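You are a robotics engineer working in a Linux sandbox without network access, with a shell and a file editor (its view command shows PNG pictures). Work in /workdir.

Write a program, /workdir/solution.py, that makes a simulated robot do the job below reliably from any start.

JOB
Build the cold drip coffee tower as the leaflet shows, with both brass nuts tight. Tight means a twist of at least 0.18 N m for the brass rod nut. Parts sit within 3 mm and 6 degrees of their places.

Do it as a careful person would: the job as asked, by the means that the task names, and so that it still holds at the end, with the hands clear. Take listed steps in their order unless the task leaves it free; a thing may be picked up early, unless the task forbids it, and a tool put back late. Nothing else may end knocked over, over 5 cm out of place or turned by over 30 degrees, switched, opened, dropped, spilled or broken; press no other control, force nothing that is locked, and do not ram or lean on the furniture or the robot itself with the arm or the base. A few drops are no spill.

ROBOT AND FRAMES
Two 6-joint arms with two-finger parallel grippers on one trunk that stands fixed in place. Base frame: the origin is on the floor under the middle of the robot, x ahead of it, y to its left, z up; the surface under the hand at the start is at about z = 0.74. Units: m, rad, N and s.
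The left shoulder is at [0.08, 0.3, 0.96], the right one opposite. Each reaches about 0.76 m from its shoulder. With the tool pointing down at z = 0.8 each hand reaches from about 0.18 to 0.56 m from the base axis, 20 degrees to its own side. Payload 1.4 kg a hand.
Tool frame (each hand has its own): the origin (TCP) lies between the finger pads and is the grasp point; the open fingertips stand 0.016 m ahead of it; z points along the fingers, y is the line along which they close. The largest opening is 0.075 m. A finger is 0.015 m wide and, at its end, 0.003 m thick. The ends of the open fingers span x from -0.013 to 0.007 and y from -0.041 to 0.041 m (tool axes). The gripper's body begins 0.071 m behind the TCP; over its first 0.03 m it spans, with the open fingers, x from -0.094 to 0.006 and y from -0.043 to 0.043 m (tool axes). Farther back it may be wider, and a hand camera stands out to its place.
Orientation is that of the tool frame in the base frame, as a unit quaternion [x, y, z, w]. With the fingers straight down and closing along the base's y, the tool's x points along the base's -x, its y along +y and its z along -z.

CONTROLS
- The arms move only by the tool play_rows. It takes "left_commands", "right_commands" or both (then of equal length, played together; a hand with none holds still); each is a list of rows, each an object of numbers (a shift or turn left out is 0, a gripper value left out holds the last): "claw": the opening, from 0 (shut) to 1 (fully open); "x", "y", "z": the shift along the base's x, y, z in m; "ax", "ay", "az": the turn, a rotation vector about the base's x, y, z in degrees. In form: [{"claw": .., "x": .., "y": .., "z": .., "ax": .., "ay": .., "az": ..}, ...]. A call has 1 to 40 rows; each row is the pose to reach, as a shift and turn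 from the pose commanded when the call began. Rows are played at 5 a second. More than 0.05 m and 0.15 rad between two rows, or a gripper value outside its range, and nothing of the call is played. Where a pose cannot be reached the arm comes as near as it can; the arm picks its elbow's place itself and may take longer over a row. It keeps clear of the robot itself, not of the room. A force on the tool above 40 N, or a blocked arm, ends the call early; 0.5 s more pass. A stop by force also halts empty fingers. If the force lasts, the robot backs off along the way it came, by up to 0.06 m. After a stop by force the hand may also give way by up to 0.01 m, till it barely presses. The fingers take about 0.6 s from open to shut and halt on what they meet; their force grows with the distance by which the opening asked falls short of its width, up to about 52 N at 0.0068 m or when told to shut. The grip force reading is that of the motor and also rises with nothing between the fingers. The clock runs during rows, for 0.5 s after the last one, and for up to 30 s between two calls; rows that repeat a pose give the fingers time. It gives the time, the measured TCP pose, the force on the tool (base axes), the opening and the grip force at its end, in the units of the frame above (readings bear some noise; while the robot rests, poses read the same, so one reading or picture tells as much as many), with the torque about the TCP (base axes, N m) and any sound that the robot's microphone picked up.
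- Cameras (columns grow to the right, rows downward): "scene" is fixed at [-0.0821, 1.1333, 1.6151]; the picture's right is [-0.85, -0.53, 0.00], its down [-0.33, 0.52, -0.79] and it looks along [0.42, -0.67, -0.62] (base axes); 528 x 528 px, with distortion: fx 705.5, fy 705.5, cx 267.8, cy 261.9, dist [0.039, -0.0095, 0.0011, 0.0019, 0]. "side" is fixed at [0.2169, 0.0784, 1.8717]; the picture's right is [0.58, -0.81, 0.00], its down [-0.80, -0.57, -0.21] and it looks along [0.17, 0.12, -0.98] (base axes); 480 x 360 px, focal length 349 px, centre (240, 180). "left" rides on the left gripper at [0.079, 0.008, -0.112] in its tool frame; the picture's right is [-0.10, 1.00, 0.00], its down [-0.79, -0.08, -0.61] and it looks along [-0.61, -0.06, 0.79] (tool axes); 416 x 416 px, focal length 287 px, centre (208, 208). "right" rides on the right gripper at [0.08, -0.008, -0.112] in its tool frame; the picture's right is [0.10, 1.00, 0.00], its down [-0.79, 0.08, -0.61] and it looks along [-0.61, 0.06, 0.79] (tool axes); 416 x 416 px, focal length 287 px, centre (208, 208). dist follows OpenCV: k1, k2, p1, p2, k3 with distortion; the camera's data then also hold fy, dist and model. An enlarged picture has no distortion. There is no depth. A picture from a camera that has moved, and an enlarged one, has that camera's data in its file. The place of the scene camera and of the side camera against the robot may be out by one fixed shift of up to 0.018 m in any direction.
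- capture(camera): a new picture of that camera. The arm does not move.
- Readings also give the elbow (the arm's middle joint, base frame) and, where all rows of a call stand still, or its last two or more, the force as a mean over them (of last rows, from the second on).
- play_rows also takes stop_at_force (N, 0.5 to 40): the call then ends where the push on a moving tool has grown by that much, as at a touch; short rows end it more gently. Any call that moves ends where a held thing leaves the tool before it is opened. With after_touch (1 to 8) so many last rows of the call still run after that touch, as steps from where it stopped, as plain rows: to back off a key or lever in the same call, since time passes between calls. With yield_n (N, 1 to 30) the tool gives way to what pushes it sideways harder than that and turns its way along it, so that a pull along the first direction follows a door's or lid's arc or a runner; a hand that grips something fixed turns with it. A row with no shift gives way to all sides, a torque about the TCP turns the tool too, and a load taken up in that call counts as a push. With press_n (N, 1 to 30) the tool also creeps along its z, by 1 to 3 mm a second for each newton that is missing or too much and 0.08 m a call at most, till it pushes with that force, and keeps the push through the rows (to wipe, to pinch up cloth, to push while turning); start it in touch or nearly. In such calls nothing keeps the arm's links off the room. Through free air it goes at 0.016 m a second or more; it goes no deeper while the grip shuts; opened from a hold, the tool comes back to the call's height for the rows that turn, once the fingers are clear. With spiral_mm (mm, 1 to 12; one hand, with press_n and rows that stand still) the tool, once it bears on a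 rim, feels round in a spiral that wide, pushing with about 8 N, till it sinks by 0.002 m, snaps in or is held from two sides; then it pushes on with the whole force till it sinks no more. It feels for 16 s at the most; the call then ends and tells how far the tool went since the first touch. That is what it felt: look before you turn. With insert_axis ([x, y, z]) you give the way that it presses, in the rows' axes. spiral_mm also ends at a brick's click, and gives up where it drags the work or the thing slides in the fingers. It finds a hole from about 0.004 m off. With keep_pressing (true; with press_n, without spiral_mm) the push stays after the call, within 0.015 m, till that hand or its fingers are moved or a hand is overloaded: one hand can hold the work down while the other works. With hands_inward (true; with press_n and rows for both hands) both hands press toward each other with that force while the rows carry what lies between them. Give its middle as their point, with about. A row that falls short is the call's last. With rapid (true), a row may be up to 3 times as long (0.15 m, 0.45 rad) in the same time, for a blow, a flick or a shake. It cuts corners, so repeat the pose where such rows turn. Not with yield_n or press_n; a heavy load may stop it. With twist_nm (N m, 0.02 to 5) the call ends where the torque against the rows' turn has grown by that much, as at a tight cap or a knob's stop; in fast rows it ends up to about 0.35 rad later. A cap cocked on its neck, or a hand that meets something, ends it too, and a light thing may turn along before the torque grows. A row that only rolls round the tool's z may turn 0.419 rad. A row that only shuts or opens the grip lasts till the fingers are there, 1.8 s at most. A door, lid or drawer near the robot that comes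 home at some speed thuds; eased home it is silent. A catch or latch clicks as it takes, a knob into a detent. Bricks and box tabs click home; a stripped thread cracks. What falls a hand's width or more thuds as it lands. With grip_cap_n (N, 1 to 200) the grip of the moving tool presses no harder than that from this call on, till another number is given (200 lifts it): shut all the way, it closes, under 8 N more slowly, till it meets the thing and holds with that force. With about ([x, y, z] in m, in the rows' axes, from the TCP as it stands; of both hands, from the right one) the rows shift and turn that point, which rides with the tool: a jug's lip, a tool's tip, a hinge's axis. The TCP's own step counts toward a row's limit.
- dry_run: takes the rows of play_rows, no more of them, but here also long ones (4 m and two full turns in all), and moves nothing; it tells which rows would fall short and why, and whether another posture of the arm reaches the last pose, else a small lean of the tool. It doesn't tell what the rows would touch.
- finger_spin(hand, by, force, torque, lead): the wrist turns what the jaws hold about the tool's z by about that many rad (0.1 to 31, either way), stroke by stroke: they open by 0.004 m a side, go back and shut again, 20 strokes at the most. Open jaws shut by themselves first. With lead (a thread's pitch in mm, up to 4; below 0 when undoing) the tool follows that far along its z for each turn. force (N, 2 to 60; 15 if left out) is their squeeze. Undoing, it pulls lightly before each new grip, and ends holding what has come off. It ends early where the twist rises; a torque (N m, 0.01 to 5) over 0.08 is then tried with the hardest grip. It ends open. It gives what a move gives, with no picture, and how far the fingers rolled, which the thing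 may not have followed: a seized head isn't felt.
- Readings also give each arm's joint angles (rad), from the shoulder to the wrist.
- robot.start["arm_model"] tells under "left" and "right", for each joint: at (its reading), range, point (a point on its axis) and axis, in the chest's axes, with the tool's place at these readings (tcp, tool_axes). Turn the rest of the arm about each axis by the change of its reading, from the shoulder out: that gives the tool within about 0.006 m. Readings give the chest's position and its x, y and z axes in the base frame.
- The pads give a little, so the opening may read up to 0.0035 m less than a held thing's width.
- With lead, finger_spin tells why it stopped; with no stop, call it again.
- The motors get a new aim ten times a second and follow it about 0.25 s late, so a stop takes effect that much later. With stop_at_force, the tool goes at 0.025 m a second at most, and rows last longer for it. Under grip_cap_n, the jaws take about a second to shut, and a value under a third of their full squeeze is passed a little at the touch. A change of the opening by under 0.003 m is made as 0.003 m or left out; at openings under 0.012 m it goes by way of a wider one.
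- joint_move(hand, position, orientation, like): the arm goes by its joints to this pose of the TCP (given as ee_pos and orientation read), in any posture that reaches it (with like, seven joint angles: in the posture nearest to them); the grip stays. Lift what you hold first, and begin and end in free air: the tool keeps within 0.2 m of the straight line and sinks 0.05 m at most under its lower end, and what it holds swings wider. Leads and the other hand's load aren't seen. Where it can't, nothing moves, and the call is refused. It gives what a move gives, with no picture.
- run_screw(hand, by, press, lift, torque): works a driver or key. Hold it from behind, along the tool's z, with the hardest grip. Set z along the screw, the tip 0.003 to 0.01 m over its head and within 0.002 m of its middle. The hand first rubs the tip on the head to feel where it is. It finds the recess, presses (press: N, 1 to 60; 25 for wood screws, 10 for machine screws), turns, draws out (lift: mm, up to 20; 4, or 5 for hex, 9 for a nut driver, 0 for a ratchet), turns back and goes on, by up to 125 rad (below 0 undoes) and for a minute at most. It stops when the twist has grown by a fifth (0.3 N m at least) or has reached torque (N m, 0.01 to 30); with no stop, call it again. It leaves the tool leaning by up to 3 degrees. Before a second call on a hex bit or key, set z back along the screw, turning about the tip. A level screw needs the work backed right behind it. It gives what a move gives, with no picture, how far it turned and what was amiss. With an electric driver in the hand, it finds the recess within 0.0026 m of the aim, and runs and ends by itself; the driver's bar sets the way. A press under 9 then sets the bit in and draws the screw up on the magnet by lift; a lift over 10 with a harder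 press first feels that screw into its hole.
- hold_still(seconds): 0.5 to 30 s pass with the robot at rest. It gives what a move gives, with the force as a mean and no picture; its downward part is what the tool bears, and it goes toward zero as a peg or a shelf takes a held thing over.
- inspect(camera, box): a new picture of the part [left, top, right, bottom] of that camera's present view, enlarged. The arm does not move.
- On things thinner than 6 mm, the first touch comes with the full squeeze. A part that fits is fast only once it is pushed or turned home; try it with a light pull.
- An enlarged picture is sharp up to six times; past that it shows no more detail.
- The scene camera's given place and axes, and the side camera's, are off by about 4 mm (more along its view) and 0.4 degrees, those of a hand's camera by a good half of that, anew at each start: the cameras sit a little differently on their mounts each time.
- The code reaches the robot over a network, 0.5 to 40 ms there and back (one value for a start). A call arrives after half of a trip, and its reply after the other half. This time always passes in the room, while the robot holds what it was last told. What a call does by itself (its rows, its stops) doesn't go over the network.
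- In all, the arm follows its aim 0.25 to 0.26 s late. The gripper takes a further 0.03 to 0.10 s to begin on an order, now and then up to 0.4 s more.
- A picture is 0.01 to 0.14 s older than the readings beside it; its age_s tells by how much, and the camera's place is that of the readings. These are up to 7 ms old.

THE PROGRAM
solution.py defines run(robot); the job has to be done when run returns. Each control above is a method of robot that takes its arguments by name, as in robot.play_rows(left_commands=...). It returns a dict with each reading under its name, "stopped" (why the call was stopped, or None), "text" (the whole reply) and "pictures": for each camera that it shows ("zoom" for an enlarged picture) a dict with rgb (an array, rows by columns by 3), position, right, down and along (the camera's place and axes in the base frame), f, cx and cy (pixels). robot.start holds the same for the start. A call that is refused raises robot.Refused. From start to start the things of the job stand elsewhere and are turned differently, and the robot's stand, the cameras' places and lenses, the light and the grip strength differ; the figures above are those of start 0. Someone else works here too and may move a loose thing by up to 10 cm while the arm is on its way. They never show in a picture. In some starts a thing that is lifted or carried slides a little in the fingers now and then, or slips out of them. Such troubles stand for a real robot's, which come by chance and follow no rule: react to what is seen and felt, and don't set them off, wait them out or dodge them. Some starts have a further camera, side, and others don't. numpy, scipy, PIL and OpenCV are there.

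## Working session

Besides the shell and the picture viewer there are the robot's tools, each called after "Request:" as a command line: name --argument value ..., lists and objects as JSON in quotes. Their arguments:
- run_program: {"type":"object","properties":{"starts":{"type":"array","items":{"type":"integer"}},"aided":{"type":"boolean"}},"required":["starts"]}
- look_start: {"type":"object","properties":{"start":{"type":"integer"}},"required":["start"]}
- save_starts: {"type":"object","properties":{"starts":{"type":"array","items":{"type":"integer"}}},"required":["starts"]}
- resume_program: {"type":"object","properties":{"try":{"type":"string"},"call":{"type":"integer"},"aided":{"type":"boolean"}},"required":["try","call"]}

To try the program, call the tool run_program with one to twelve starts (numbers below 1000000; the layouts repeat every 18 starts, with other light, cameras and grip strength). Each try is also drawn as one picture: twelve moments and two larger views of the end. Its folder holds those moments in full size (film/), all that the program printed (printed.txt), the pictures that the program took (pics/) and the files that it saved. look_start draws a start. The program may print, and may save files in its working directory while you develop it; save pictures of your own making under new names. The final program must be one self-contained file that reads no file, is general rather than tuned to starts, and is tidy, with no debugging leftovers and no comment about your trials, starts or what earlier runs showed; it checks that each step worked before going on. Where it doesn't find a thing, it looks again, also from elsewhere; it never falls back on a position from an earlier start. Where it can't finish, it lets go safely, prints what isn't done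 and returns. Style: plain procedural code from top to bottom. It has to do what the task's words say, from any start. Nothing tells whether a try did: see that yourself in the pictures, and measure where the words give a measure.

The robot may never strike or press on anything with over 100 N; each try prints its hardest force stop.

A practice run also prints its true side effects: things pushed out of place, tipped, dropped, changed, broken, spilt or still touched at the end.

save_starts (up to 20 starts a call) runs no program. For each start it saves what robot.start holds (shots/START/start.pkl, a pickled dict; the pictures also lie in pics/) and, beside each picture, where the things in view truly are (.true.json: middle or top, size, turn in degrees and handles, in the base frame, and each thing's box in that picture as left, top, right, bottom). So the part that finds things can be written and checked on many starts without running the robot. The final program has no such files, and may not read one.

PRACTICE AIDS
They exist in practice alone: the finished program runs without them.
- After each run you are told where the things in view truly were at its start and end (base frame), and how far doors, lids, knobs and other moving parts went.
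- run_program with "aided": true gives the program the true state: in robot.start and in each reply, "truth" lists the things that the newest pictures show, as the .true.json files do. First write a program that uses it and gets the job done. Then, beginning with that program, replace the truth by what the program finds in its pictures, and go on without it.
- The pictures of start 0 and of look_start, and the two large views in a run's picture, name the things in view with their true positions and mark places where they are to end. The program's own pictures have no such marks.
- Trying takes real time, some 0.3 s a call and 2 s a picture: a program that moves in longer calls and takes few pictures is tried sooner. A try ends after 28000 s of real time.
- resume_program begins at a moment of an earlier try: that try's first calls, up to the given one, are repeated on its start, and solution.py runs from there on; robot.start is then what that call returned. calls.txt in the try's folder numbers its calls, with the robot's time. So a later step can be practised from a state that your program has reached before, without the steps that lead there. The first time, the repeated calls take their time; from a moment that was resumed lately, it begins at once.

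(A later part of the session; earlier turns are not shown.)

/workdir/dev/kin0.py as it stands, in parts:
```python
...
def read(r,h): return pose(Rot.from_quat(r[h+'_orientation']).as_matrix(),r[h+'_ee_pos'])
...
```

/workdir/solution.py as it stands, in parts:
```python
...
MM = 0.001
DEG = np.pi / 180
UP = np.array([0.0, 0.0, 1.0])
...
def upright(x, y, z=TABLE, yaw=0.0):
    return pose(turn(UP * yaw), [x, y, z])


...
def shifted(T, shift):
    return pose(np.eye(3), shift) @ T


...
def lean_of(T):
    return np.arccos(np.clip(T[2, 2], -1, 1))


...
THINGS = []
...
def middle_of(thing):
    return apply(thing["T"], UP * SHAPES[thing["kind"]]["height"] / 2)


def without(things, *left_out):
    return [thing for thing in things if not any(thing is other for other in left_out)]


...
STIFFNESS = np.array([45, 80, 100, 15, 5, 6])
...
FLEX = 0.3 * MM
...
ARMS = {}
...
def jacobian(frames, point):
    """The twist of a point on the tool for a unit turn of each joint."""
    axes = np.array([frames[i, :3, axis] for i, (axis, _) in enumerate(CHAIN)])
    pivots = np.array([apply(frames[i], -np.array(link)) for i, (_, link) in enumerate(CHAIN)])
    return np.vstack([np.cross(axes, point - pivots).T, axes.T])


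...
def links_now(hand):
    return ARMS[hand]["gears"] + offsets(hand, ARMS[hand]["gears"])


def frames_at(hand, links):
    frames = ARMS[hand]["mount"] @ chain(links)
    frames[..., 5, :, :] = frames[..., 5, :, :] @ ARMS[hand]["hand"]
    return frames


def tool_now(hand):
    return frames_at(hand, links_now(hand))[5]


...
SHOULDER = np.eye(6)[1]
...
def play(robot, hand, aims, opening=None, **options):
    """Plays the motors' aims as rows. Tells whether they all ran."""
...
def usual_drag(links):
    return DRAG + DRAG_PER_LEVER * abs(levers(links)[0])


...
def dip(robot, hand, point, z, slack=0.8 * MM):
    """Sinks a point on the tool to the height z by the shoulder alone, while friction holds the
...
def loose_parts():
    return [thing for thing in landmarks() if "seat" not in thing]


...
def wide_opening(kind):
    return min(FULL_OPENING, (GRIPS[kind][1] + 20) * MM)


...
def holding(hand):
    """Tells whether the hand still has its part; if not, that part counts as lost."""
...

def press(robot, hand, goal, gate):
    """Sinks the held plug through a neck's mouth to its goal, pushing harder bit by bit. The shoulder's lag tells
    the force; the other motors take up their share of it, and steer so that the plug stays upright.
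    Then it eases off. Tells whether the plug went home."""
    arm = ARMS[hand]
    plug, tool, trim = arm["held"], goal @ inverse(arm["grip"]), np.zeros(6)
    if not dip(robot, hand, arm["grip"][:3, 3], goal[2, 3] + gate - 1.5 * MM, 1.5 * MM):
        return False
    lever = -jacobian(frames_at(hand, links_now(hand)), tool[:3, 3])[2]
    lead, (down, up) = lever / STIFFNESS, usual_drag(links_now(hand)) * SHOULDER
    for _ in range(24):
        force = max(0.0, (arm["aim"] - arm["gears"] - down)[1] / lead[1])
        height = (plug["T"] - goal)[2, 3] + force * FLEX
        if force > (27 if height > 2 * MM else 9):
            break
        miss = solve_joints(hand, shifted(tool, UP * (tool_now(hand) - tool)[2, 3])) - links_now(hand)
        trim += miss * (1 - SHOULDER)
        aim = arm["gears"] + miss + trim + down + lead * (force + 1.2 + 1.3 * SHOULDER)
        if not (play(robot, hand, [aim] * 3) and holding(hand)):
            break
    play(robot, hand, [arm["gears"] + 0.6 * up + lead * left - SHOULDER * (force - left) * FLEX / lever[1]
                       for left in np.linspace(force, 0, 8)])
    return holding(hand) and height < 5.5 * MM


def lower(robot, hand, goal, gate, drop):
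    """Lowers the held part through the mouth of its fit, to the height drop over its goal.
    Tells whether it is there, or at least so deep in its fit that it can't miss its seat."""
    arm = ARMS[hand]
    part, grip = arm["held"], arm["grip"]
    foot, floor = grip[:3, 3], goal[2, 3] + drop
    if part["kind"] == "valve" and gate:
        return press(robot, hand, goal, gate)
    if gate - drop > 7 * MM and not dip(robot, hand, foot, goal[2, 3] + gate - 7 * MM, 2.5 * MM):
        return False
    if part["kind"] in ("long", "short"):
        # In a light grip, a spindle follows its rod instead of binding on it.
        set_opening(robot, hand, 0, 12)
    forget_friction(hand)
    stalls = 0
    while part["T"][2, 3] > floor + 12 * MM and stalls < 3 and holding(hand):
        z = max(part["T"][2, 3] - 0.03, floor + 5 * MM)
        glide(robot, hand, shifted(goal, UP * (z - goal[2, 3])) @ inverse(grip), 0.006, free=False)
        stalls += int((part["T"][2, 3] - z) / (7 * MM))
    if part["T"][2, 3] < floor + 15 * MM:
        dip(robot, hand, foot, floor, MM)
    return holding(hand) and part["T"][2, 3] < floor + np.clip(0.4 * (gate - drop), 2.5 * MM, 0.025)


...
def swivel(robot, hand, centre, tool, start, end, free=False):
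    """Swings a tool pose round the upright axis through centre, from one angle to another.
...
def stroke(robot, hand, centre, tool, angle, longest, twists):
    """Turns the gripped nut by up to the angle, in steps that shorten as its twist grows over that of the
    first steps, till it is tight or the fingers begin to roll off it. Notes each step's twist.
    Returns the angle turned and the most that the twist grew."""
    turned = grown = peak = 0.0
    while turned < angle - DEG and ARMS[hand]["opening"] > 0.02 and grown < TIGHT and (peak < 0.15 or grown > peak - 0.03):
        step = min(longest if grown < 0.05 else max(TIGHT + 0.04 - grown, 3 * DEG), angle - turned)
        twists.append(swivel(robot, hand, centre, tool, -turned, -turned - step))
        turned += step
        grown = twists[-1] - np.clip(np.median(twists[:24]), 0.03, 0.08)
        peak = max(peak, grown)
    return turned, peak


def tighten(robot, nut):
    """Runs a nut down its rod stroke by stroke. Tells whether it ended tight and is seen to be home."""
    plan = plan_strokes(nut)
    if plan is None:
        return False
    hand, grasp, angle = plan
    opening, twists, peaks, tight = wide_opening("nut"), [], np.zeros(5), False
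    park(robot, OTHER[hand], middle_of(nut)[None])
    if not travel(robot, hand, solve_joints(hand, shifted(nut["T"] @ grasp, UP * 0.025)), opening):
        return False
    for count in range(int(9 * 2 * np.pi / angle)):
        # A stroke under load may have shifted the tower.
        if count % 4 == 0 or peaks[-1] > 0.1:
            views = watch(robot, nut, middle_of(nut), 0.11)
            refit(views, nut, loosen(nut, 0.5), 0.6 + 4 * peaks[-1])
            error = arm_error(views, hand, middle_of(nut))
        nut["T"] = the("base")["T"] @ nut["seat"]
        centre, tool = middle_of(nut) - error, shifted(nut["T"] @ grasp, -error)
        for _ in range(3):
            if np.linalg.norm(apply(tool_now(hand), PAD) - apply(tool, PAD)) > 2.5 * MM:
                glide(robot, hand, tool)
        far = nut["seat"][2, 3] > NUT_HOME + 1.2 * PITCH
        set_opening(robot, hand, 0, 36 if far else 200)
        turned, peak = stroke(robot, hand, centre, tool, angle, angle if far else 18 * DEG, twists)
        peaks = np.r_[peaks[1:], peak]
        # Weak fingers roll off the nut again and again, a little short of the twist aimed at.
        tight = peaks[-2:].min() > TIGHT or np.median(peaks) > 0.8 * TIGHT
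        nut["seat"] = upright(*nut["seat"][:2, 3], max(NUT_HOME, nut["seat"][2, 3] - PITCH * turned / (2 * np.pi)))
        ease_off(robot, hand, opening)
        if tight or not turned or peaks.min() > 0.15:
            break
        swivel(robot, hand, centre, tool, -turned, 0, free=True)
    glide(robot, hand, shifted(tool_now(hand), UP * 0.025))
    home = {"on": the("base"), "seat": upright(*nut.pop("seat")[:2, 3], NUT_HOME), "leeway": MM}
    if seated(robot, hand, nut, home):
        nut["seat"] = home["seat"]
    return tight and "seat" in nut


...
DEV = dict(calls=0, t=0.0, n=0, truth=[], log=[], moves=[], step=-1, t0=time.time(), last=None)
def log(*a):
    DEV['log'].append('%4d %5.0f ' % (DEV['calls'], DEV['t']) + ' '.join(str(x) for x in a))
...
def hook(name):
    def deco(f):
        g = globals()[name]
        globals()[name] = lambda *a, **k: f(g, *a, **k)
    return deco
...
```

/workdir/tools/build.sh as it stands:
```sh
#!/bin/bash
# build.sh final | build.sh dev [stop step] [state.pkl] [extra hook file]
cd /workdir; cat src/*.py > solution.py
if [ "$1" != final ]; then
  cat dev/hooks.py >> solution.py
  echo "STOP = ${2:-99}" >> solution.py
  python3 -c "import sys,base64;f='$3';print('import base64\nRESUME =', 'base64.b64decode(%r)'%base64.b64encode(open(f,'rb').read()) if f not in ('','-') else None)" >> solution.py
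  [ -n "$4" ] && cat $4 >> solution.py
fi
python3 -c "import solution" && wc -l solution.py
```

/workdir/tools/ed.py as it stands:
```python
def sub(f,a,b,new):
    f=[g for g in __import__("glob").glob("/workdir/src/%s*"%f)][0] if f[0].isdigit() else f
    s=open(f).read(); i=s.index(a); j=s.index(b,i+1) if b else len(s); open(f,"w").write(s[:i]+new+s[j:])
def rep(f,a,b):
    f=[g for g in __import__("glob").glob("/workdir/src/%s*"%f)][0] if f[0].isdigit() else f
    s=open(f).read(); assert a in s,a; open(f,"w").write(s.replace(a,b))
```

```bash
cd /workdir && cat > /tmp/e.py <<'EOF'
exec(open('tools/ed.py').read())
sub('80','def press(','def lower(','''def press(robot, hand, goal, gate):
    """Sinks the held plug through a neck's mouth to its goal by the shoulder alone, pushing harder bit by bit.
    The shoulder's lag tells the force; the other motors take up their share of it, so that their joints stay put
    and the plug stays upright. Then it eases off. Tells whether the plug went home."""
    arm = ARMS[hand]
    plug, before, trim = arm["held"], arm["gears"], np.zeros(6)
    if not dip(robot, hand, arm["grip"][:3, 3], goal[2, 3] + gate - MM, 1.5 * MM):
        return False
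    lever = -jacobian(frames_at(hand, links_now(hand)), tool_now(hand)[:3, 3])[2]
    lead, (down, up) = lever / STIFFNESS, usual_drag(before) * SHOULDER
    for _ in range(30):
        force = max(0.0, (arm["aim"] - arm["gears"] - down)[1] / lead[1])
        height = (plug["T"] - goal)[2, 3] + force * FLEX
        if force > (27 if height > 3 * MM else 7):
            break
        trim[3:] += (before - arm["gears"])[3:]
        aim = np.where(SHOULDER, arm["gears"] + down + 2 * lead, before + trim + 1.3 * lead) + force * lead
        if not (play(robot, hand, [aim] * 3) and holding(hand)):
            break
    play(robot, hand, [arm["gears"] + 0.9 * up + lead * left - SHOULDER * (force - left) * FLEX / lever[1]
                       for left in np.linspace(force, 0, 8)])
    return holding(hand) and height < 5.5 * MM


''')
rep('85','np.clip(np.median(twists[:24]), 0.03, 0.08)','np.clip(np.median(twists[:24]), 0.03, 0.14)')
rep('85','''    opening, twists, peaks, tight = wide_opening("nut"), [], np.zeros(5), False''','''    opening, twists, peaks, tight = wide_opening("nut"), nut.setdefault("twists", []), np.zeros(5), False''')
rep('85','''        turned, peak = stroke(robot, hand, centre, tool, angle, angle if far else 18 * DEG, twists)''','''        longest = 10 * DEG if peaks[-1] > 0.2 else angle if far else 18 * DEG
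        turned, peak = stroke(robot, hand, centre, tool, angle, longest, twists)''')
rep('85','''        swivel(robot, hand, centre, tool, -turned, 0, free=True)''','''        swivel(robot, hand, centre, shifted(tool, UP * 5 * MM * (peak > 0.15)), -turned, 0, free=True)''')
EOF
python3 /tmp/e.py; cat > dev/x_drop.py <<'EOF'
DROPS = np.random.default_rng()
@hook('pick')
def _(g, robot, hand, part, grasp):
    r = g(robot, hand, part, grasp); DEV['armed'] = r and DEV.get('drop'); return r
@hook('play')
def _(g, robot, hand, aims, opening=None, **k):
    if DEV.get('armed') and ARMS[hand]['held'] and len(aims) > 12:
        DEV['armed'] = DEV['drop'] = False; n = int(DROPS.integers(2, 7)); part = ARMS[hand]['held']
        g(robot, hand, aims[:n]); g(robot, hand, aims[n:n + 4], wide_opening(part['kind'])); log('DROP', part['kind'], part['T'][:3, 3] / MM); g(robot, hand, [ARMS[hand]['aim']] * 2, 0.0)
        return False
    return g(robot, hand, aims, opening, **k)
@hook('recover')
def _(g, robot, part):
    lost = part.get('lost'); r = g(robot, part)
    if lost:
        name = dict(long='long', short='short', mat='cork', lid='lid', flask='water').get(part['kind'], part['kind'])
        for t in sorted([t for t in DEV['truth'] if name in t['name']], key=lambda t: np.linalg.norm(t['centre'] - middle_of(part)))[:1]: log('RECOVER', part['kind'], r, middle_of(part) / MM, round(lean_of(part['T']) / DEG), 'true', t['centre'], t['tilt'])
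    return r
@hook('tighten')
def _(g, robot, nut):
    return DEV['step'] == 12 or g(robot, nut)
@hook('do_step')
def _(g, robot, kind, *a):
    DEV['drop'] = kind not in ('yoke', 'beaker') and (kind not in ('long', 'short', 'nut') or DROPS.random() < .5); r = g(robot, kind, *a)
    if not r:
        log('STEPFAILED', kind); print('failed', kind)
        for t in [t for t in loose_parts() if t.get('lost')]: THINGS[:] = without(THINGS, t)
    return r or kind in ('sieve', 'spreader', 'nut', 'valve', 'lid')
@hook('recentre')
def _(g, robot, part): return True
EOF
tools/build.sh dev 99 - dev/x_drop.py; sed -i 's/< 8000)/< 9500)/' solution.py
```

```text
2528 solution.py
```

Request:
run_program --starts '[72,74,75,78,82,83,85]' --aided true

```text
start 72: the program ran to its end; ended at 2350 s after 1380 calls; force stops 0; side effects: none; picture: runs/027_start72/film.png
truly, at the start (base frame, m): cork mat middle [0.546, 0.322, 0.744], turned -111.0 degrees; red banded beaker middle [0.597, -0.145, 0.772], turned 15.0 degrees; long wooden spindle middle [0.659, 0.527, 0.784], turned -102.0 degrees; short wooden spindle middle [0.592, 0.489, 0.771], turned -59.0 degrees; wooden yoke middle [0.51, 0.418, 0.745], turned 2.0 degrees; long wooden spindle middle [0.565, 0.009, 0.784], turned 18.0 degrees; short wooden spindle middle [0.462, -0.238, 0.771], turned -68.0 degrees; wooden yoke middle [0.368, -0.077, 0.745], turned 49.0 degrees; green banded grounds cup middle [0.317, 0.277, 0.768], turned -31.0 degrees; blue banded water flask middle [0.413, 0.587, 0.783], turned -97.0 degrees; steel stem sieve middle [0.248, 0.128, 0.761], turned 31.0 degrees; white drip spreader middle [0.363, -0.332, 0.747], turned 176.0 degrees; blue drip valve middle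 [0.585, 0.192, 0.792], turned 74.0 degrees; wooden flask lid middle [0.337, 0.438, 0.747], turned -150.0 degrees; brass rod nut middle [0.405, 0.319, 0.748], turned 169.0 degrees; brass rod nut middle [0.31, 0.134, 0.748], turned -83.0 degrees
truly, at the end (base frame, m): cork mat middle [0.455, 0.16, 0.764], turned -112.0 degrees; red banded beaker middle [0.456, 0.159, 0.801], turned 52.0 degrees; long wooden spindle middle [0.455, 0.229, 0.804], turned -124.0 degrees; short wooden spindle middle [0.454, 0.23, 0.889], turned -79.0 degrees; wooden yoke middle [0.454, 0.16, 0.853], turned -90.0 degrees; long wooden spindle middle [0.455, 0.089, 0.804], turned 21.0 degrees; short wooden spindle middle [0.454, 0.09, 0.889], turned -5.0 degrees; wooden yoke middle [0.454, 0.16, 0.925], turned 90.0 degrees; green banded grounds cup middle [0.453, 0.161, 0.87], turned -90.0 degrees; blue banded water flask middle [0.454, 0.16, 0.957], turned -170.0 degrees; steel stem sieve middle [0.452, 0.162, 0.867], turned 84.0 degrees; white drip spreader middle [0.454, 0.162, 0.899], turned -140.0 degrees; blue drip valve middle [0.512, 0.148, 0.762], turned -12.0 degrees; wooden flask lid middle [0.454, 0.16, 1.001], turned 157.0 degrees; brass rod nut middle [0.455, 0.23, 0.938], turned 160.0 degrees; brass rod nut middle [0.455, 0.09, 0.945], turned -96.0 degrees
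failed valve
step 15 1380  2350 end real 3167 cpu 418 mem 395

start 74: the program ran to its end; ended at 2651 s after 1638 calls; force stops 0; side effects: ct spreader was dropped, not set down; ct nut1 was dropped, not set down; ct flask was dropped, not set down; ct cup was dropped, not set down; picture: runs/027_start74/film.png
truly, at the start (base frame, m): cork mat middle [0.32, 0.029, 0.744], turned 141.0 degrees; red banded beaker middle [0.32, 0.21, 0.772], turned 98.0 degrees; long wooden spindle middle [0.297, 0.455, 0.784], turned -95.0 degrees; short wooden spindle middle [0.495, 0.295, 0.771], turned -33.0 degrees; wooden yoke middle [0.47, 0.52, 0.745], turned 80.0 degrees; long wooden spindle middle [0.61, -0.096, 0.784], turned -26.0 degrees; short wooden spindle middle [0.612, -0.001, 0.771], turned -150.0 degrees; wooden yoke middle [0.436, -0.147, 0.745], turned -51.0 degrees; green banded grounds cup middle [0.419, 0.377, 0.768], turned -87.0 degrees; blue banded water flask middle [0.659, 0.56, 0.783], turned 123.0 degrees; steel stem sieve middle [0.373, 0.109, 0.761], turned 12.0 degrees; white drip spreader middle [0.718, -0.174, 0.747], turned 78.0 degrees; blue drip valve middle [0.613, -0.309, 0.792], turned 167.0 degrees; wooden flask lid middle [0.346, 0.55, 0.747], turned -160.0 degrees; brass rod nut middle [0.65, 0.206, 0.748], turned 54.0 degrees; brass rod nut middle [0.515, 0.348, 0.748], turned -58.0 degrees
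truly, at the end (base frame, m): cork mat middle [0.505, 0.11, 0.764], turned 177.0 degrees; red banded beaker middle [0.505, 0.111, 0.801], turned 123.0 degrees; long wooden spindle middle [0.505, 0.181, 0.804], turned -80.0 degrees; short wooden spindle middle [0.504, 0.181, 0.889], turned -169.0 degrees; wooden yoke middle [0.505, 0.112, 0.925], turned 90.0 degrees; long wooden spindle middle [0.505, 0.041, 0.804], turned -30.0 degrees; short wooden spindle middle [0.505, 0.041, 0.889], turned -53.0 degrees; wooden yoke middle [0.504, 0.111, 0.853], turned -90.0 degrees; green banded grounds cup middle [0.504, 0.111, 0.87], turned -164.0 degrees; blue banded water flask middle [0.4, 0.445, 0.768], turned 104.0 degrees; steel stem sieve middle [0.502, 0.111, 0.867], turned 15.0 degrees; white drip spreader middle [0.503, 0.111, 0.899], turned 78.0 degrees; blue drip valve middle [0.613, -0.309, 0.792], turned 167.0 degrees; wooden flask lid middle [0.346, 0.55, 0.747], turned -160.0 degrees; brass rod nut middle [0.505, 0.041, 0.945], turned -4.0 degrees; brass rod nut middle [0.505, 0.181, 0.938], turned -70.0 degrees
failed flask
Not done: flask, valve, lid
step 13 1638  2651 end real 3351 cpu 549 mem 400

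start 75: the program ran to its end; ended at 370 s after 175 calls; force stops 0; side effects: none; picture: runs/027_start75/film.png
truly, at the start (base frame, m): cork mat middle [0.624, 0.123, 0.744], turned -88.0 degrees; red banded beaker middle [0.555, -0.118, 0.772], turned 150.0 degrees; long wooden spindle middle [0.454, 0.241, 0.784], turned -79.0 degrees; short wooden spindle middle [0.401, 0.461, 0.771], turned 68.0 degrees; wooden yoke middle [0.509, 0.368, 0.745], turned -74.0 degrees; long wooden spindle middle [0.697, -0.167, 0.784], turned 13.0 degrees; short wooden spindle middle [0.411, -0.2, 0.771], turned -1.0 degrees; wooden yoke middle [0.33, -0.096, 0.745], turned -101.0 degrees; green banded grounds cup middle [0.342, 0.372, 0.768], turned -73.0 degrees; blue banded water flask middle [0.393, 0.165, 0.783], turned -7.0 degrees; steel stem sieve middle [0.596, 0.0, 0.761], turned -147.0 degrees; white drip spreader middle [0.489, -0.314, 0.747], turned 163.0 degrees; blue drip valve middle [0.601, -0.234, 0.792], turned 171.0 degrees; wooden flask lid middle [0.619, 0.261, 0.747], turned -86.0 degrees; brass rod nut middle [0.629, 0.361, 0.748], turned 172.0 degrees; brass rod nut middle [0.413, 0.103, 0.748], turned 173.0 degrees
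truly, at the end (base frame, m): cork mat middle [0.539, 0.107, 0.768], turned -83.0 degrees; red banded beaker middle [0.555, -0.118, 0.772], turned 150.0 degrees; long wooden spindle middle [0.454, 0.241, 0.784], turned -79.0 degrees; short wooden spindle middle [0.401, 0.461, 0.771], turned 68.0 degrees; wooden yoke middle [0.509, 0.368, 0.745], turned -74.0 degrees; long wooden spindle middle [0.697, -0.167, 0.784], turned 13.0 degrees; short wooden spindle middle [0.411, -0.2, 0.771], turned -1.0 degrees; wooden yoke middle [0.33, -0.096, 0.745], turned -101.0 degrees; green banded grounds cup middle [0.342, 0.372, 0.768], turned -73.0 degrees; blue banded water flask middle [0.393, 0.165, 0.783], turned -7.0 degrees; steel stem sieve middle [0.596, 0.0, 0.761], turned -147.0 degrees; white drip spreader middle [0.489, -0.314, 0.747], turned 163.0 degrees; blue drip valve middle [0.601, -0.234, 0.792], turned 171.0 degrees; wooden flask lid middle [0.619, 0.261, 0.747], turned -86.0 degrees; brass rod nut middle [0.629, 0.361, 0.748], turned 172.0 degrees; brass rod nut middle [0.413, 0.103, 0.748], turned 173.0 degrees
failed mat
Not done: mat, beaker, long, long, yoke, cup, sieve, spreader, short, short, yoke, nut, nut, flask, valve, lid
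step 0  175   370 end real 470 cpu 113 mem 399

start 78: the program ran to its end; ended at 2814 s after 1616 calls; force stops 0; side effects: ct nut1 on the floor; ct flask on the floor; picture: runs/027_start78/film.png
truly, at the start (base frame, m): cork mat middle [0.286, 0.266, 0.744], turned 84.0 degrees; red banded beaker middle [0.359, -0.247, 0.772], turned -51.0 degrees; long wooden spindle middle [0.599, 0.326, 0.784], turned 32.0 degrees; short wooden spindle middle [0.718, 0.444, 0.771], turned -35.0 degrees; wooden yoke middle [0.455, 0.447, 0.745], turned -117.0 degrees; long wooden spindle middle [0.567, -0.339, 0.784], turned -66.0 degrees; short wooden spindle middle [0.505, -0.31, 0.771], turned 166.0 degrees; wooden yoke middle [0.468, -0.143, 0.745], turned -85.0 degrees; green banded grounds cup middle [0.254, 0.383, 0.768], turned 168.0 degrees; blue banded water flask middle [0.574, 0.154, 0.783], turned -90.0 degrees; steel stem sieve middle [0.314, 0.136, 0.761], turned 174.0 degrees; white drip spreader middle [0.297, -0.015, 0.747], turned 27.0 degrees; blue drip valve middle [0.557, -0.175, 0.792], turned 40.0 degrees; wooden flask lid middle [0.462, 0.229, 0.747], turned 77.0 degrees; brass rod nut middle [0.371, 0.169, 0.748], turned 95.0 degrees; brass rod nut middle [0.334, 0.348, 0.748], turned 160.0 degrees
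truly, at the end (base frame, m): cork mat middle [0.456, 0.06, 0.764], turned 83.0 degrees; red banded beaker middle [0.456, 0.061, 0.801], turned -63.0 degrees; long wooden spindle middle [0.455, 0.131, 0.804], turned -38.0 degrees; short wooden spindle middle [0.455, 0.13, 0.889], turned -72.0 degrees; wooden yoke middle [0.455, 0.061, 0.853], turned 90.0 degrees; long wooden spindle middle [0.455, -0.01, 0.804], turned -31.0 degrees; short wooden spindle middle [0.455, -0.01, 0.889], turned -165.0 degrees; wooden yoke middle [0.454, 0.06, 0.925], turned -90.0 degrees; green banded grounds cup middle [0.454, 0.061, 0.87], turned -168.0 degrees; blue banded water flask middle [0.67, -0.393, 0.028], turned -67.0 degrees; steel stem sieve middle [0.452, 0.061, 0.867], turned 77.0 degrees; white drip spreader middle [0.454, 0.061, 0.899], turned 10.0 degrees; blue drip valve middle [0.254, 0.096, 0.792], turned 107.0 degrees; wooden flask lid middle [0.462, 0.229, 0.747], turned 77.0 degrees; brass rod nut middle [-0.209, -0.561, 0.013], turned -102.0 degrees; brass rod nut middle [0.455, 0.13, 0.938], turned 164.0 degrees
failed nut
failed flask
Not done: flask, valve, lid
step 13 1616  2814 end real 3479 cpu 668 mem 400

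start 82: the program ran to its end; ended at 1121 s after 635 calls; force stops 0; side effects: none; picture: runs/027_start82/film.png
truly, at the start (base frame, m): cork mat middle [0.429, 0.227, 0.744], turned -28.0 degrees; red banded beaker middle [0.471, -0.355, 0.772], turned -177.0 degrees; long wooden spindle middle [0.339, 0.209, 0.784], turned -72.0 degrees; short wooden spindle middle [0.731, 0.478, 0.771], turned 123.0 degrees; wooden yoke middle [0.401, 0.365, 0.745], turned 169.0 degrees; long wooden spindle middle [0.632, -0.221, 0.784], turned 152.0 degrees; short wooden spindle middle [0.312, -0.351, 0.771], turned -60.0 degrees; wooden yoke middle [0.418, -0.15, 0.745], turned -88.0 degrees; green banded grounds cup middle [0.486, 0.501, 0.768], turned 156.0 degrees; blue banded water flask middle [0.693, 0.4, 0.783], turned 65.0 degrees; steel stem sieve middle [0.329, -0.201, 0.761], turned 83.0 degrees; white drip spreader middle [0.32, -0.096, 0.747], turned -4.0 degrees; blue drip valve middle [0.569, -0.194, 0.792], turned -82.0 degrees; wooden flask lid middle [0.33, 0.502, 0.747], turned -56.0 degrees; brass rod nut middle [0.28, 0.151, 0.748], turned -151.0 degrees; brass rod nut middle [0.325, 0.021, 0.748], turned 40.0 degrees
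truly, at the end (base frame, m): cork mat middle [0.455, 0.059, 0.764], turned -24.0 degrees; red banded beaker middle [0.455, 0.06, 0.801], turned -171.0 degrees; long wooden spindle middle [0.454, 0.13, 0.804], turned 115.0 degrees; short wooden spindle middle [0.731, 0.478, 0.771], turned 123.0 degrees; wooden yoke middle [0.455, 0.06, 0.853], turned 90.0 degrees; long wooden spindle middle [0.455, -0.011, 0.804], turned 60.0 degrees; short wooden spindle middle [0.312, -0.351, 0.771], turned -60.0 degrees; wooden yoke middle [0.418, -0.15, 0.745], turned -88.0 degrees; green banded grounds cup middle [0.512, 0.437, 0.77], turned -40.0 degrees; blue banded water flask middle [0.693, 0.4, 0.783], turned 65.0 degrees; steel stem sieve middle [0.329, -0.201, 0.761], turned 83.0 degrees; white drip spreader middle [0.32, -0.096, 0.747], turned -4.0 degrees; blue drip valve middle [0.569, -0.194, 0.792], turned -82.0 degrees; wooden flask lid middle [0.33, 0.502, 0.747], turned -56.0 degrees; brass rod nut middle [0.28, 0.151, 0.748], turned -151.0 degrees; brass rod nut middle [0.325, 0.021, 0.748], turned 40.0 degrees
failed cup
Not done: cup, sieve, spreader, short, short, yoke, nut, nut, flask, valve, lid
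step 5  635  1121 end real 1196 cpu 306 mem 336

start 83: the program ran to its end; ended at 958 s after 529 calls; force stops 0; side effects: none; picture: runs/027_start83/film.png
truly, at the start (base frame, m): cork mat middle [0.323, -0.055, 0.744], turned -15.0 degrees; red banded beaker middle [0.268, -0.459, 0.772], turned 13.0 degrees; long wooden spindle middle [0.579, 0.208, 0.784], turned 99.0 degrees; short wooden spindle middle [0.586, 0.01, 0.771], turned -17.0 degrees; wooden yoke middle [0.469, 0.251, 0.745], turned 82.0 degrees; long wooden spindle middle [0.363, -0.311, 0.784], turned 19.0 degrees; short wooden spindle middle [0.675, -0.41, 0.771], turned 13.0 degrees; wooden yoke middle [0.622, -0.288, 0.745], turned -54.0 degrees; green banded grounds cup middle [0.275, -0.205, 0.768], turned -45.0 degrees; blue banded water flask middle [0.481, 0.075, 0.783], turned -113.0 degrees; steel stem sieve middle [0.438, -0.29, 0.761], turned -28.0 degrees; white drip spreader middle [0.405, -0.492, 0.747], turned 155.0 degrees; blue drip valve middle [0.519, -0.492, 0.792], turned 43.0 degrees; wooden flask lid middle [0.367, 0.39, 0.747], turned -123.0 degrees; brass rod nut middle [0.279, 0.132, 0.748], turned 47.0 degrees; brass rod nut middle [0.395, 0.111, 0.748], turned -68.0 degrees
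truly, at the end (base frame, m): cork mat middle [0.455, -0.091, 0.764], turned -58.0 degrees; red banded beaker middle [0.455, -0.091, 0.801], turned 72.0 degrees; long wooden spindle middle [0.454, -0.02, 0.804], turned 115.0 degrees; short wooden spindle middle [0.586, 0.01, 0.771], turned -17.0 degrees; wooden yoke middle [0.469, 0.251, 0.745], turned 82.0 degrees; long wooden spindle middle [0.455, -0.16, 0.804], turned 64.0 degrees; short wooden spindle middle [0.675, -0.41, 0.771], turned 13.0 degrees; wooden yoke middle [0.455, -0.09, 0.853], turned 89.0 degrees; green banded grounds cup middle [0.105, -0.185, 0.074], turned 117.0 degrees; blue banded water flask middle [0.481, 0.075, 0.783], turned -113.0 degrees; steel stem sieve middle [0.438, -0.29, 0.761], turned -28.0 degrees; white drip spreader middle [0.405, -0.492, 0.747], turned 155.0 degrees; blue drip valve middle [0.519, -0.492, 0.792], turned 43.0 degrees; wooden flask lid middle [0.367, 0.39, 0.747], turned -123.0 degrees; brass rod nut middle [0.279, 0.132, 0.748], turned 47.0 degrees; brass rod nut middle [0.395, 0.111, 0.748], turned -68.0 degrees
failed cup
Not done: cup, sieve, spreader, short, short, yoke, nut, nut, flask, valve, lid
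step 5  529   958 end real 1071 cpu 241 mem 395

start 85: the program ran to its end; ended at 2500 s after 1594 calls; force stops 0; side effects: ct nut1 on the floor; picture: runs/027_start85/film.png
truly, at the start (base frame, m): cork mat middle [0.337, 0.055, 0.744], turned 102.0 degrees; red banded beaker middle [0.396, -0.216, 0.772], turned 11.0 degrees; long wooden spindle middle [0.607, 0.333, 0.784], turned -41.0 degrees; short wooden spindle middle [0.585, 0.27, 0.771], turned 85.0 degrees; wooden yoke middle [0.376, 0.338, 0.745], turned 111.0 degrees; long wooden spindle middle [0.733, -0.379, 0.784], turned -98.0 degrees; short wooden spindle middle [0.632, -0.189, 0.771], turned -105.0 degrees; wooden yoke middle [0.493, -0.35, 0.745], turned -91.0 degrees; green banded grounds cup middle [0.418, 0.155, 0.768], turned -20.0 degrees; blue banded water flask middle [0.516, 0.349, 0.783], turned 132.0 degrees; steel stem sieve middle [0.612, -0.042, 0.761], turned 11.0 degrees; white drip spreader middle [0.387, -0.482, 0.747], turned 136.0 degrees; blue drip valve middle [0.347, -0.371, 0.792], turned 46.0 degrees; wooden flask lid middle [0.612, 0.495, 0.747], turned -73.0 degrees; brass rod nut middle [0.315, 0.175, 0.748], turned -150.0 degrees; brass rod nut middle [0.413, -0.078, 0.748], turned -99.0 degrees
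truly, at the end (base frame, m): cork mat middle [0.505, 0.009, 0.764], turned 50.0 degrees; red banded beaker middle [0.505, 0.009, 0.801], turned -1.0 degrees; long wooden spindle middle [0.505, 0.079, 0.804], turned 134.0 degrees; short wooden spindle middle [0.505, 0.08, 0.889], turned 69.0 degrees; wooden yoke middle [0.505, 0.009, 0.853], turned 90.0 degrees; long wooden spindle middle [0.504, -0.06, 0.804], turned -65.0 degrees; short wooden spindle middle [0.504, -0.061, 0.889], turned -137.0 degrees; wooden yoke middle [0.505, 0.009, 0.925], turned -90.0 degrees; green banded grounds cup middle [0.505, 0.01, 0.87], turned -75.0 degrees; blue banded water flask middle [0.649, 0.365, 0.768], turned 98.0 degrees; steel stem sieve middle [0.661, -0.032, 0.751], turned 170.0 degrees; white drip spreader middle [0.504, 0.01, 0.899], turned -156.0 degrees; blue drip valve middle [0.347, -0.371, 0.792], turned 46.0 degrees; wooden flask lid middle [0.612, 0.495, 0.747], turned -73.0 degrees; brass rod nut middle [0.412, -1.544, 0.013], turned -101.0 degrees; brass rod nut middle [0.505, -0.06, 0.945], turned -102.0 degrees
failed sieve
failed nut
failed flask
Not done: flask, valve, lid
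step 13 1594  2500 end real 2642 cpu 658 mem 400
```

```bash
cd /workdir; for s in 72 74 75 78 82 83 85; do echo == $s; grep -E 'DROP|RECOVER|STEPFAILED|left the tool' runs/027_start$s/log.txt | sed -E 's/^ *([0-9]+) +[0-9]+ /\1 /; s/\.[0-9]?( |\])/\1/g; s/ +/ /g; s/STOPPED.*/SLIP/; s/RECOVER/R/; s/DROP/\nD/; s/0\././g; s/True/T/; s/False/F/;s/true //' | tr '\n' ' ' | sed -E 's/[0-9]+  D/\nD/g' | cut -c1-330; echo; done
```

```text
== 72

D mat [550 206 945] 93 R mat T [585 307 744] 0 [.584, .297, .744] 0 
D cup [331 271 919 ] 341 R cup T [331 283 768 ] 0 [.33, .276, .768] 0 
D sieve [327 130 972] 400 R sieve T [315 93 750] 105 [.313, .088, .751] 105 435 R sieve T [330 -7 750] 105 [.328, -.012, .751] 105 
D spreader [ 406 -169 854] 602 R spreader T [ 398 -276 747 ] 0 [.392, -.281, .747] 0 
D short [527 -60 874] 723 R short T [ 490 -198 771 ] 0 [.485, -.204, .771] 0 830 SLIP 838 R yoke T [371 -72 745 ] 0 [.368, -.078, .745] 0 
D nut [388 242 960] 912 R nut T [386 322 748 ] 0 [.386, .315, .748] 0 
D flask [469 469 982] 1189 R flask T [403 586 783 ] 0 [.406, .575, .783] 0 
D valve [ 560 173 1027] 1300 R valve F [ 547 179 1075] 13 [.512, .148, .762] 83 1316 STEPFAILED valve 
D lid [342 418 946] 1340 R lid T [330 454 747] 0 [.331, .446, .747] 0 

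== 74

D mat [414 74 883] 94 R mat T [311 51 744] 0 [.311, .049, .744] 0 
D long [440 309 916] 208 R long T [322 392 753] 90 [.324, .387, .752] 90 241 R long T [336 17 753 ] 90 [.336, .014, .752] 90 283 SLIP 292 R long T [ 351 -187 753 ] 90 [.349, -.19, .752] 90 
D cup [477 291 995 ] 540 R cup T [396 364 768 ] 0 [.397, .359, .768] 0 
D sieve [453 99 937] 594 R sieve T [380 114 761] 0 [.38, .111, .761] 0 
D spreader [624 -36 958] 684 R spreader T [ 622 -169 747 ] 0 [.619, -.174, .747] 0 
D short [562 224 938] 742 R short T [558 260 753 ] 90 [.558, .254, .752] 90 773 R short T [403 366 753 ] 90 [.405, .36, .752] 90 
D short [530 32 985] 890 R short T [681 88 753 ] 90 [.679, .082, .752] 90 1263 SLIP 1291 R nut T [595 426 748 ] 0 [.595, .42, .748] 0 
D flask [620 330 978] 1351 R flask T [489 393 768] 90 [.544, .412, .768] 90 1381 R flask T [457 471 768] 90 [.464, .407, .768] 90 1437 R flask T [469 432 783 ] 180 [.47, .425, .783] 180 1464 R flask T [469 432 783 ] 180 [.47, .425, .783] 180 1472 R flask T [469 432 783 ] 180 [.47, .425, .783] 180 1505 R flask T [439 345 768] 90 

== 75

D mat [507 114 781] 155 R mat F [505 113 764] 3 [.539, .107, .768] 11 171 STEPFAILED mat 

== 78

D mat [484 272 893] 96 R mat T [360 262 744] 0 [.366, .262, .744] 0 
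D long [574 249 937] 208 R long T [635 380 753 ] 90 [.638, .384, .752] 90 
D long [ 558 -177 896] 304 R long T [ 572 -219 753 ] 90 [.581, -.213, .752] 90 364 R long T [ 381 -186 753 ] 90 [.392, -.182, .752] 90 
D cup [281 354 913] 502 R cup T [252 370 768 ] 0 [.257, .368, .768] 0 524 R cup T [252 370 768 ] 0 [.257, .368, .768] 0 
D sieve [ 314 142 1017] 591 R sieve T [364 123 750] 105 [.37, .125, .751] 105 643 R sieve T [500 303 750] 105 [.501, .308, .751] 105 707 R sieve T [459 315 750] 105 [.464, .317, .751] 105 
D spreader [336 12 949] 807 R spreader T [292 -11 747 ] 0 [.301, -.01, .747] 0 
D short [ 561 -167 954] 942 R short T [ 623 -330 753 ] 90 [.632, -.322, .752] 90 969 R short T [ 524 -288 753 ] 90 [.534, -.282, .752] 90 
D nut [358 340 958] 1106 R nut T [346 351 748 ] 0 [.351, .352, .748] 0 
D nut [ 321 197 1005] 1400 R nut F [ 323 193 1014] 19 [.455, .13, .938] 0 1416 STEPFAILED nut 
D flask [ 528 121 1001] 1457 R flask T [ 531 -358 768] 90 [.486, -.334, .768] 90 1467 R flask T [ 531 -358 768] 90 [.486, -.334, .768] 90 1477 R flask T [ 530 -359 768] 90 [.486, -.334, .768] 90 1511 R flask T [ 564 -318 768] 90 [.539, -.358, .768] 90 1597 R flask F [ 468 -357 783 ] 0 [.67, -.393, .028] 90 1612 STEPFAILED flask 

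== 82

D mat [ 512 268 1098] 93 R mat T [504 245 744] 0 [.514, .24, .744] 0 
D long [ 425 109 1030] 183 R long T [439 258 753 ] 90 [.448, .254, .752] 90 269 SLIP 274 R long T [ 626 -216 784 ] 0 [.632, -.22, .784] 0 286 SLIP 291 R long T [ 626 -218 784 ] 0 [.631, -.222, .784] 0 
D long [ 568 -222 949] 311 R long T [ 655 -184 753 ] 90 [.662, -.189, .752] 90 
D cup [490 406 934 ] 459 R cup T [555 561 767] 90 [.565, .553, .767] 90 506 R cup T [505 422 767] 90 [.516, .416, .767] 90 534 SLIP 541 R cup T [501 432 767] 90 [.512, .437, .77] 64 550 R cup T [499 446 767] 90 [.512, .437, .77] 64 561 R cup T [499 446 767] 90 [.512, .437, .77] 64 572 R cup T [499 446 767] 90 [.512, .437, .77] 6

== 83

D mat [405 -69 887 ] 93 R mat T [325 -37 744] 0 [.316, -.033, .744] 0 
D long [561 112 923] 184 R long T [547 261 753 ] 90 [.532, .267, .752] 90 
D long [ 421 -198 985] 306 R long T [ 483 -357 753 ] 90 [.476, -.349, .752] 90 
D cup [ 370 -162 943] 509 R cup F [ 369 -159 971] 3 [.105, -.185, .074] 0 525 STEPFAILED cup 

== 85

D mat [453 16 876] 98 R mat T [359 51 744] 0 [.357, .054, .744] 0 
D long [668 259 919] 207 R long T [713 367 753 ] 90 [.706, .372, .752] 90 218 SLIP 223 R long T [714 366 753 ] 90 [.708, .371, .752] 90 257 R long T [478 427 753 ] 90 [.472, .431, .752] 90 396 SLIP 402 R yoke T [330 370 745 ] 0 [.326, .371, .745] 0 
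D cup [442 106 965] 507 R cup T [364 169 767] 90 [.36, .169, .769] 76 536 R cup T [367 171 767] 90 [.36, .169, .769] 76 
D sieve [ 656 -38 1027] 704 R sieve T [665 -38 750] 105 [.661, -.032, .751] 105 872 STEPFAILED sieve 
D spreader [ 517 -345 938] 900 R spreader T [ 410 -458 747 ] 0 [.411, -.452, .747] 0 1111 SLIP 1153 R yoke T [ 508 -360 745 ] 0 [.508, -.354, .745] 0 
D nut [ 433 169 1027] 1245 R nut T [495 438 752] 90 [.491, .451, .748] 180 1255 R nut T [496 446 748 ] 0 [.491, .451, .748] 180 1360 R nut F [508 76 945] 0 [.444, -.239, .748] 0 1376 STEPFAILED nut 
D flask [606 304 951] 1454 R flask T [714 369 768] 90 [.649, .365, .768] 90 1465 R flask T [713 369 768] 90 [.649, .365, .768] 90 1476 R flask T [714 369 768] 90 [.649, .365, .768] 90 1487 R flask T [714 369 768] 90 [.649, .365, .768] 90 1498 R flask T [713 369 768] 90 [.649, .365, .768] 90 1509 R flask T [713 369 768] 90 [.649,
```

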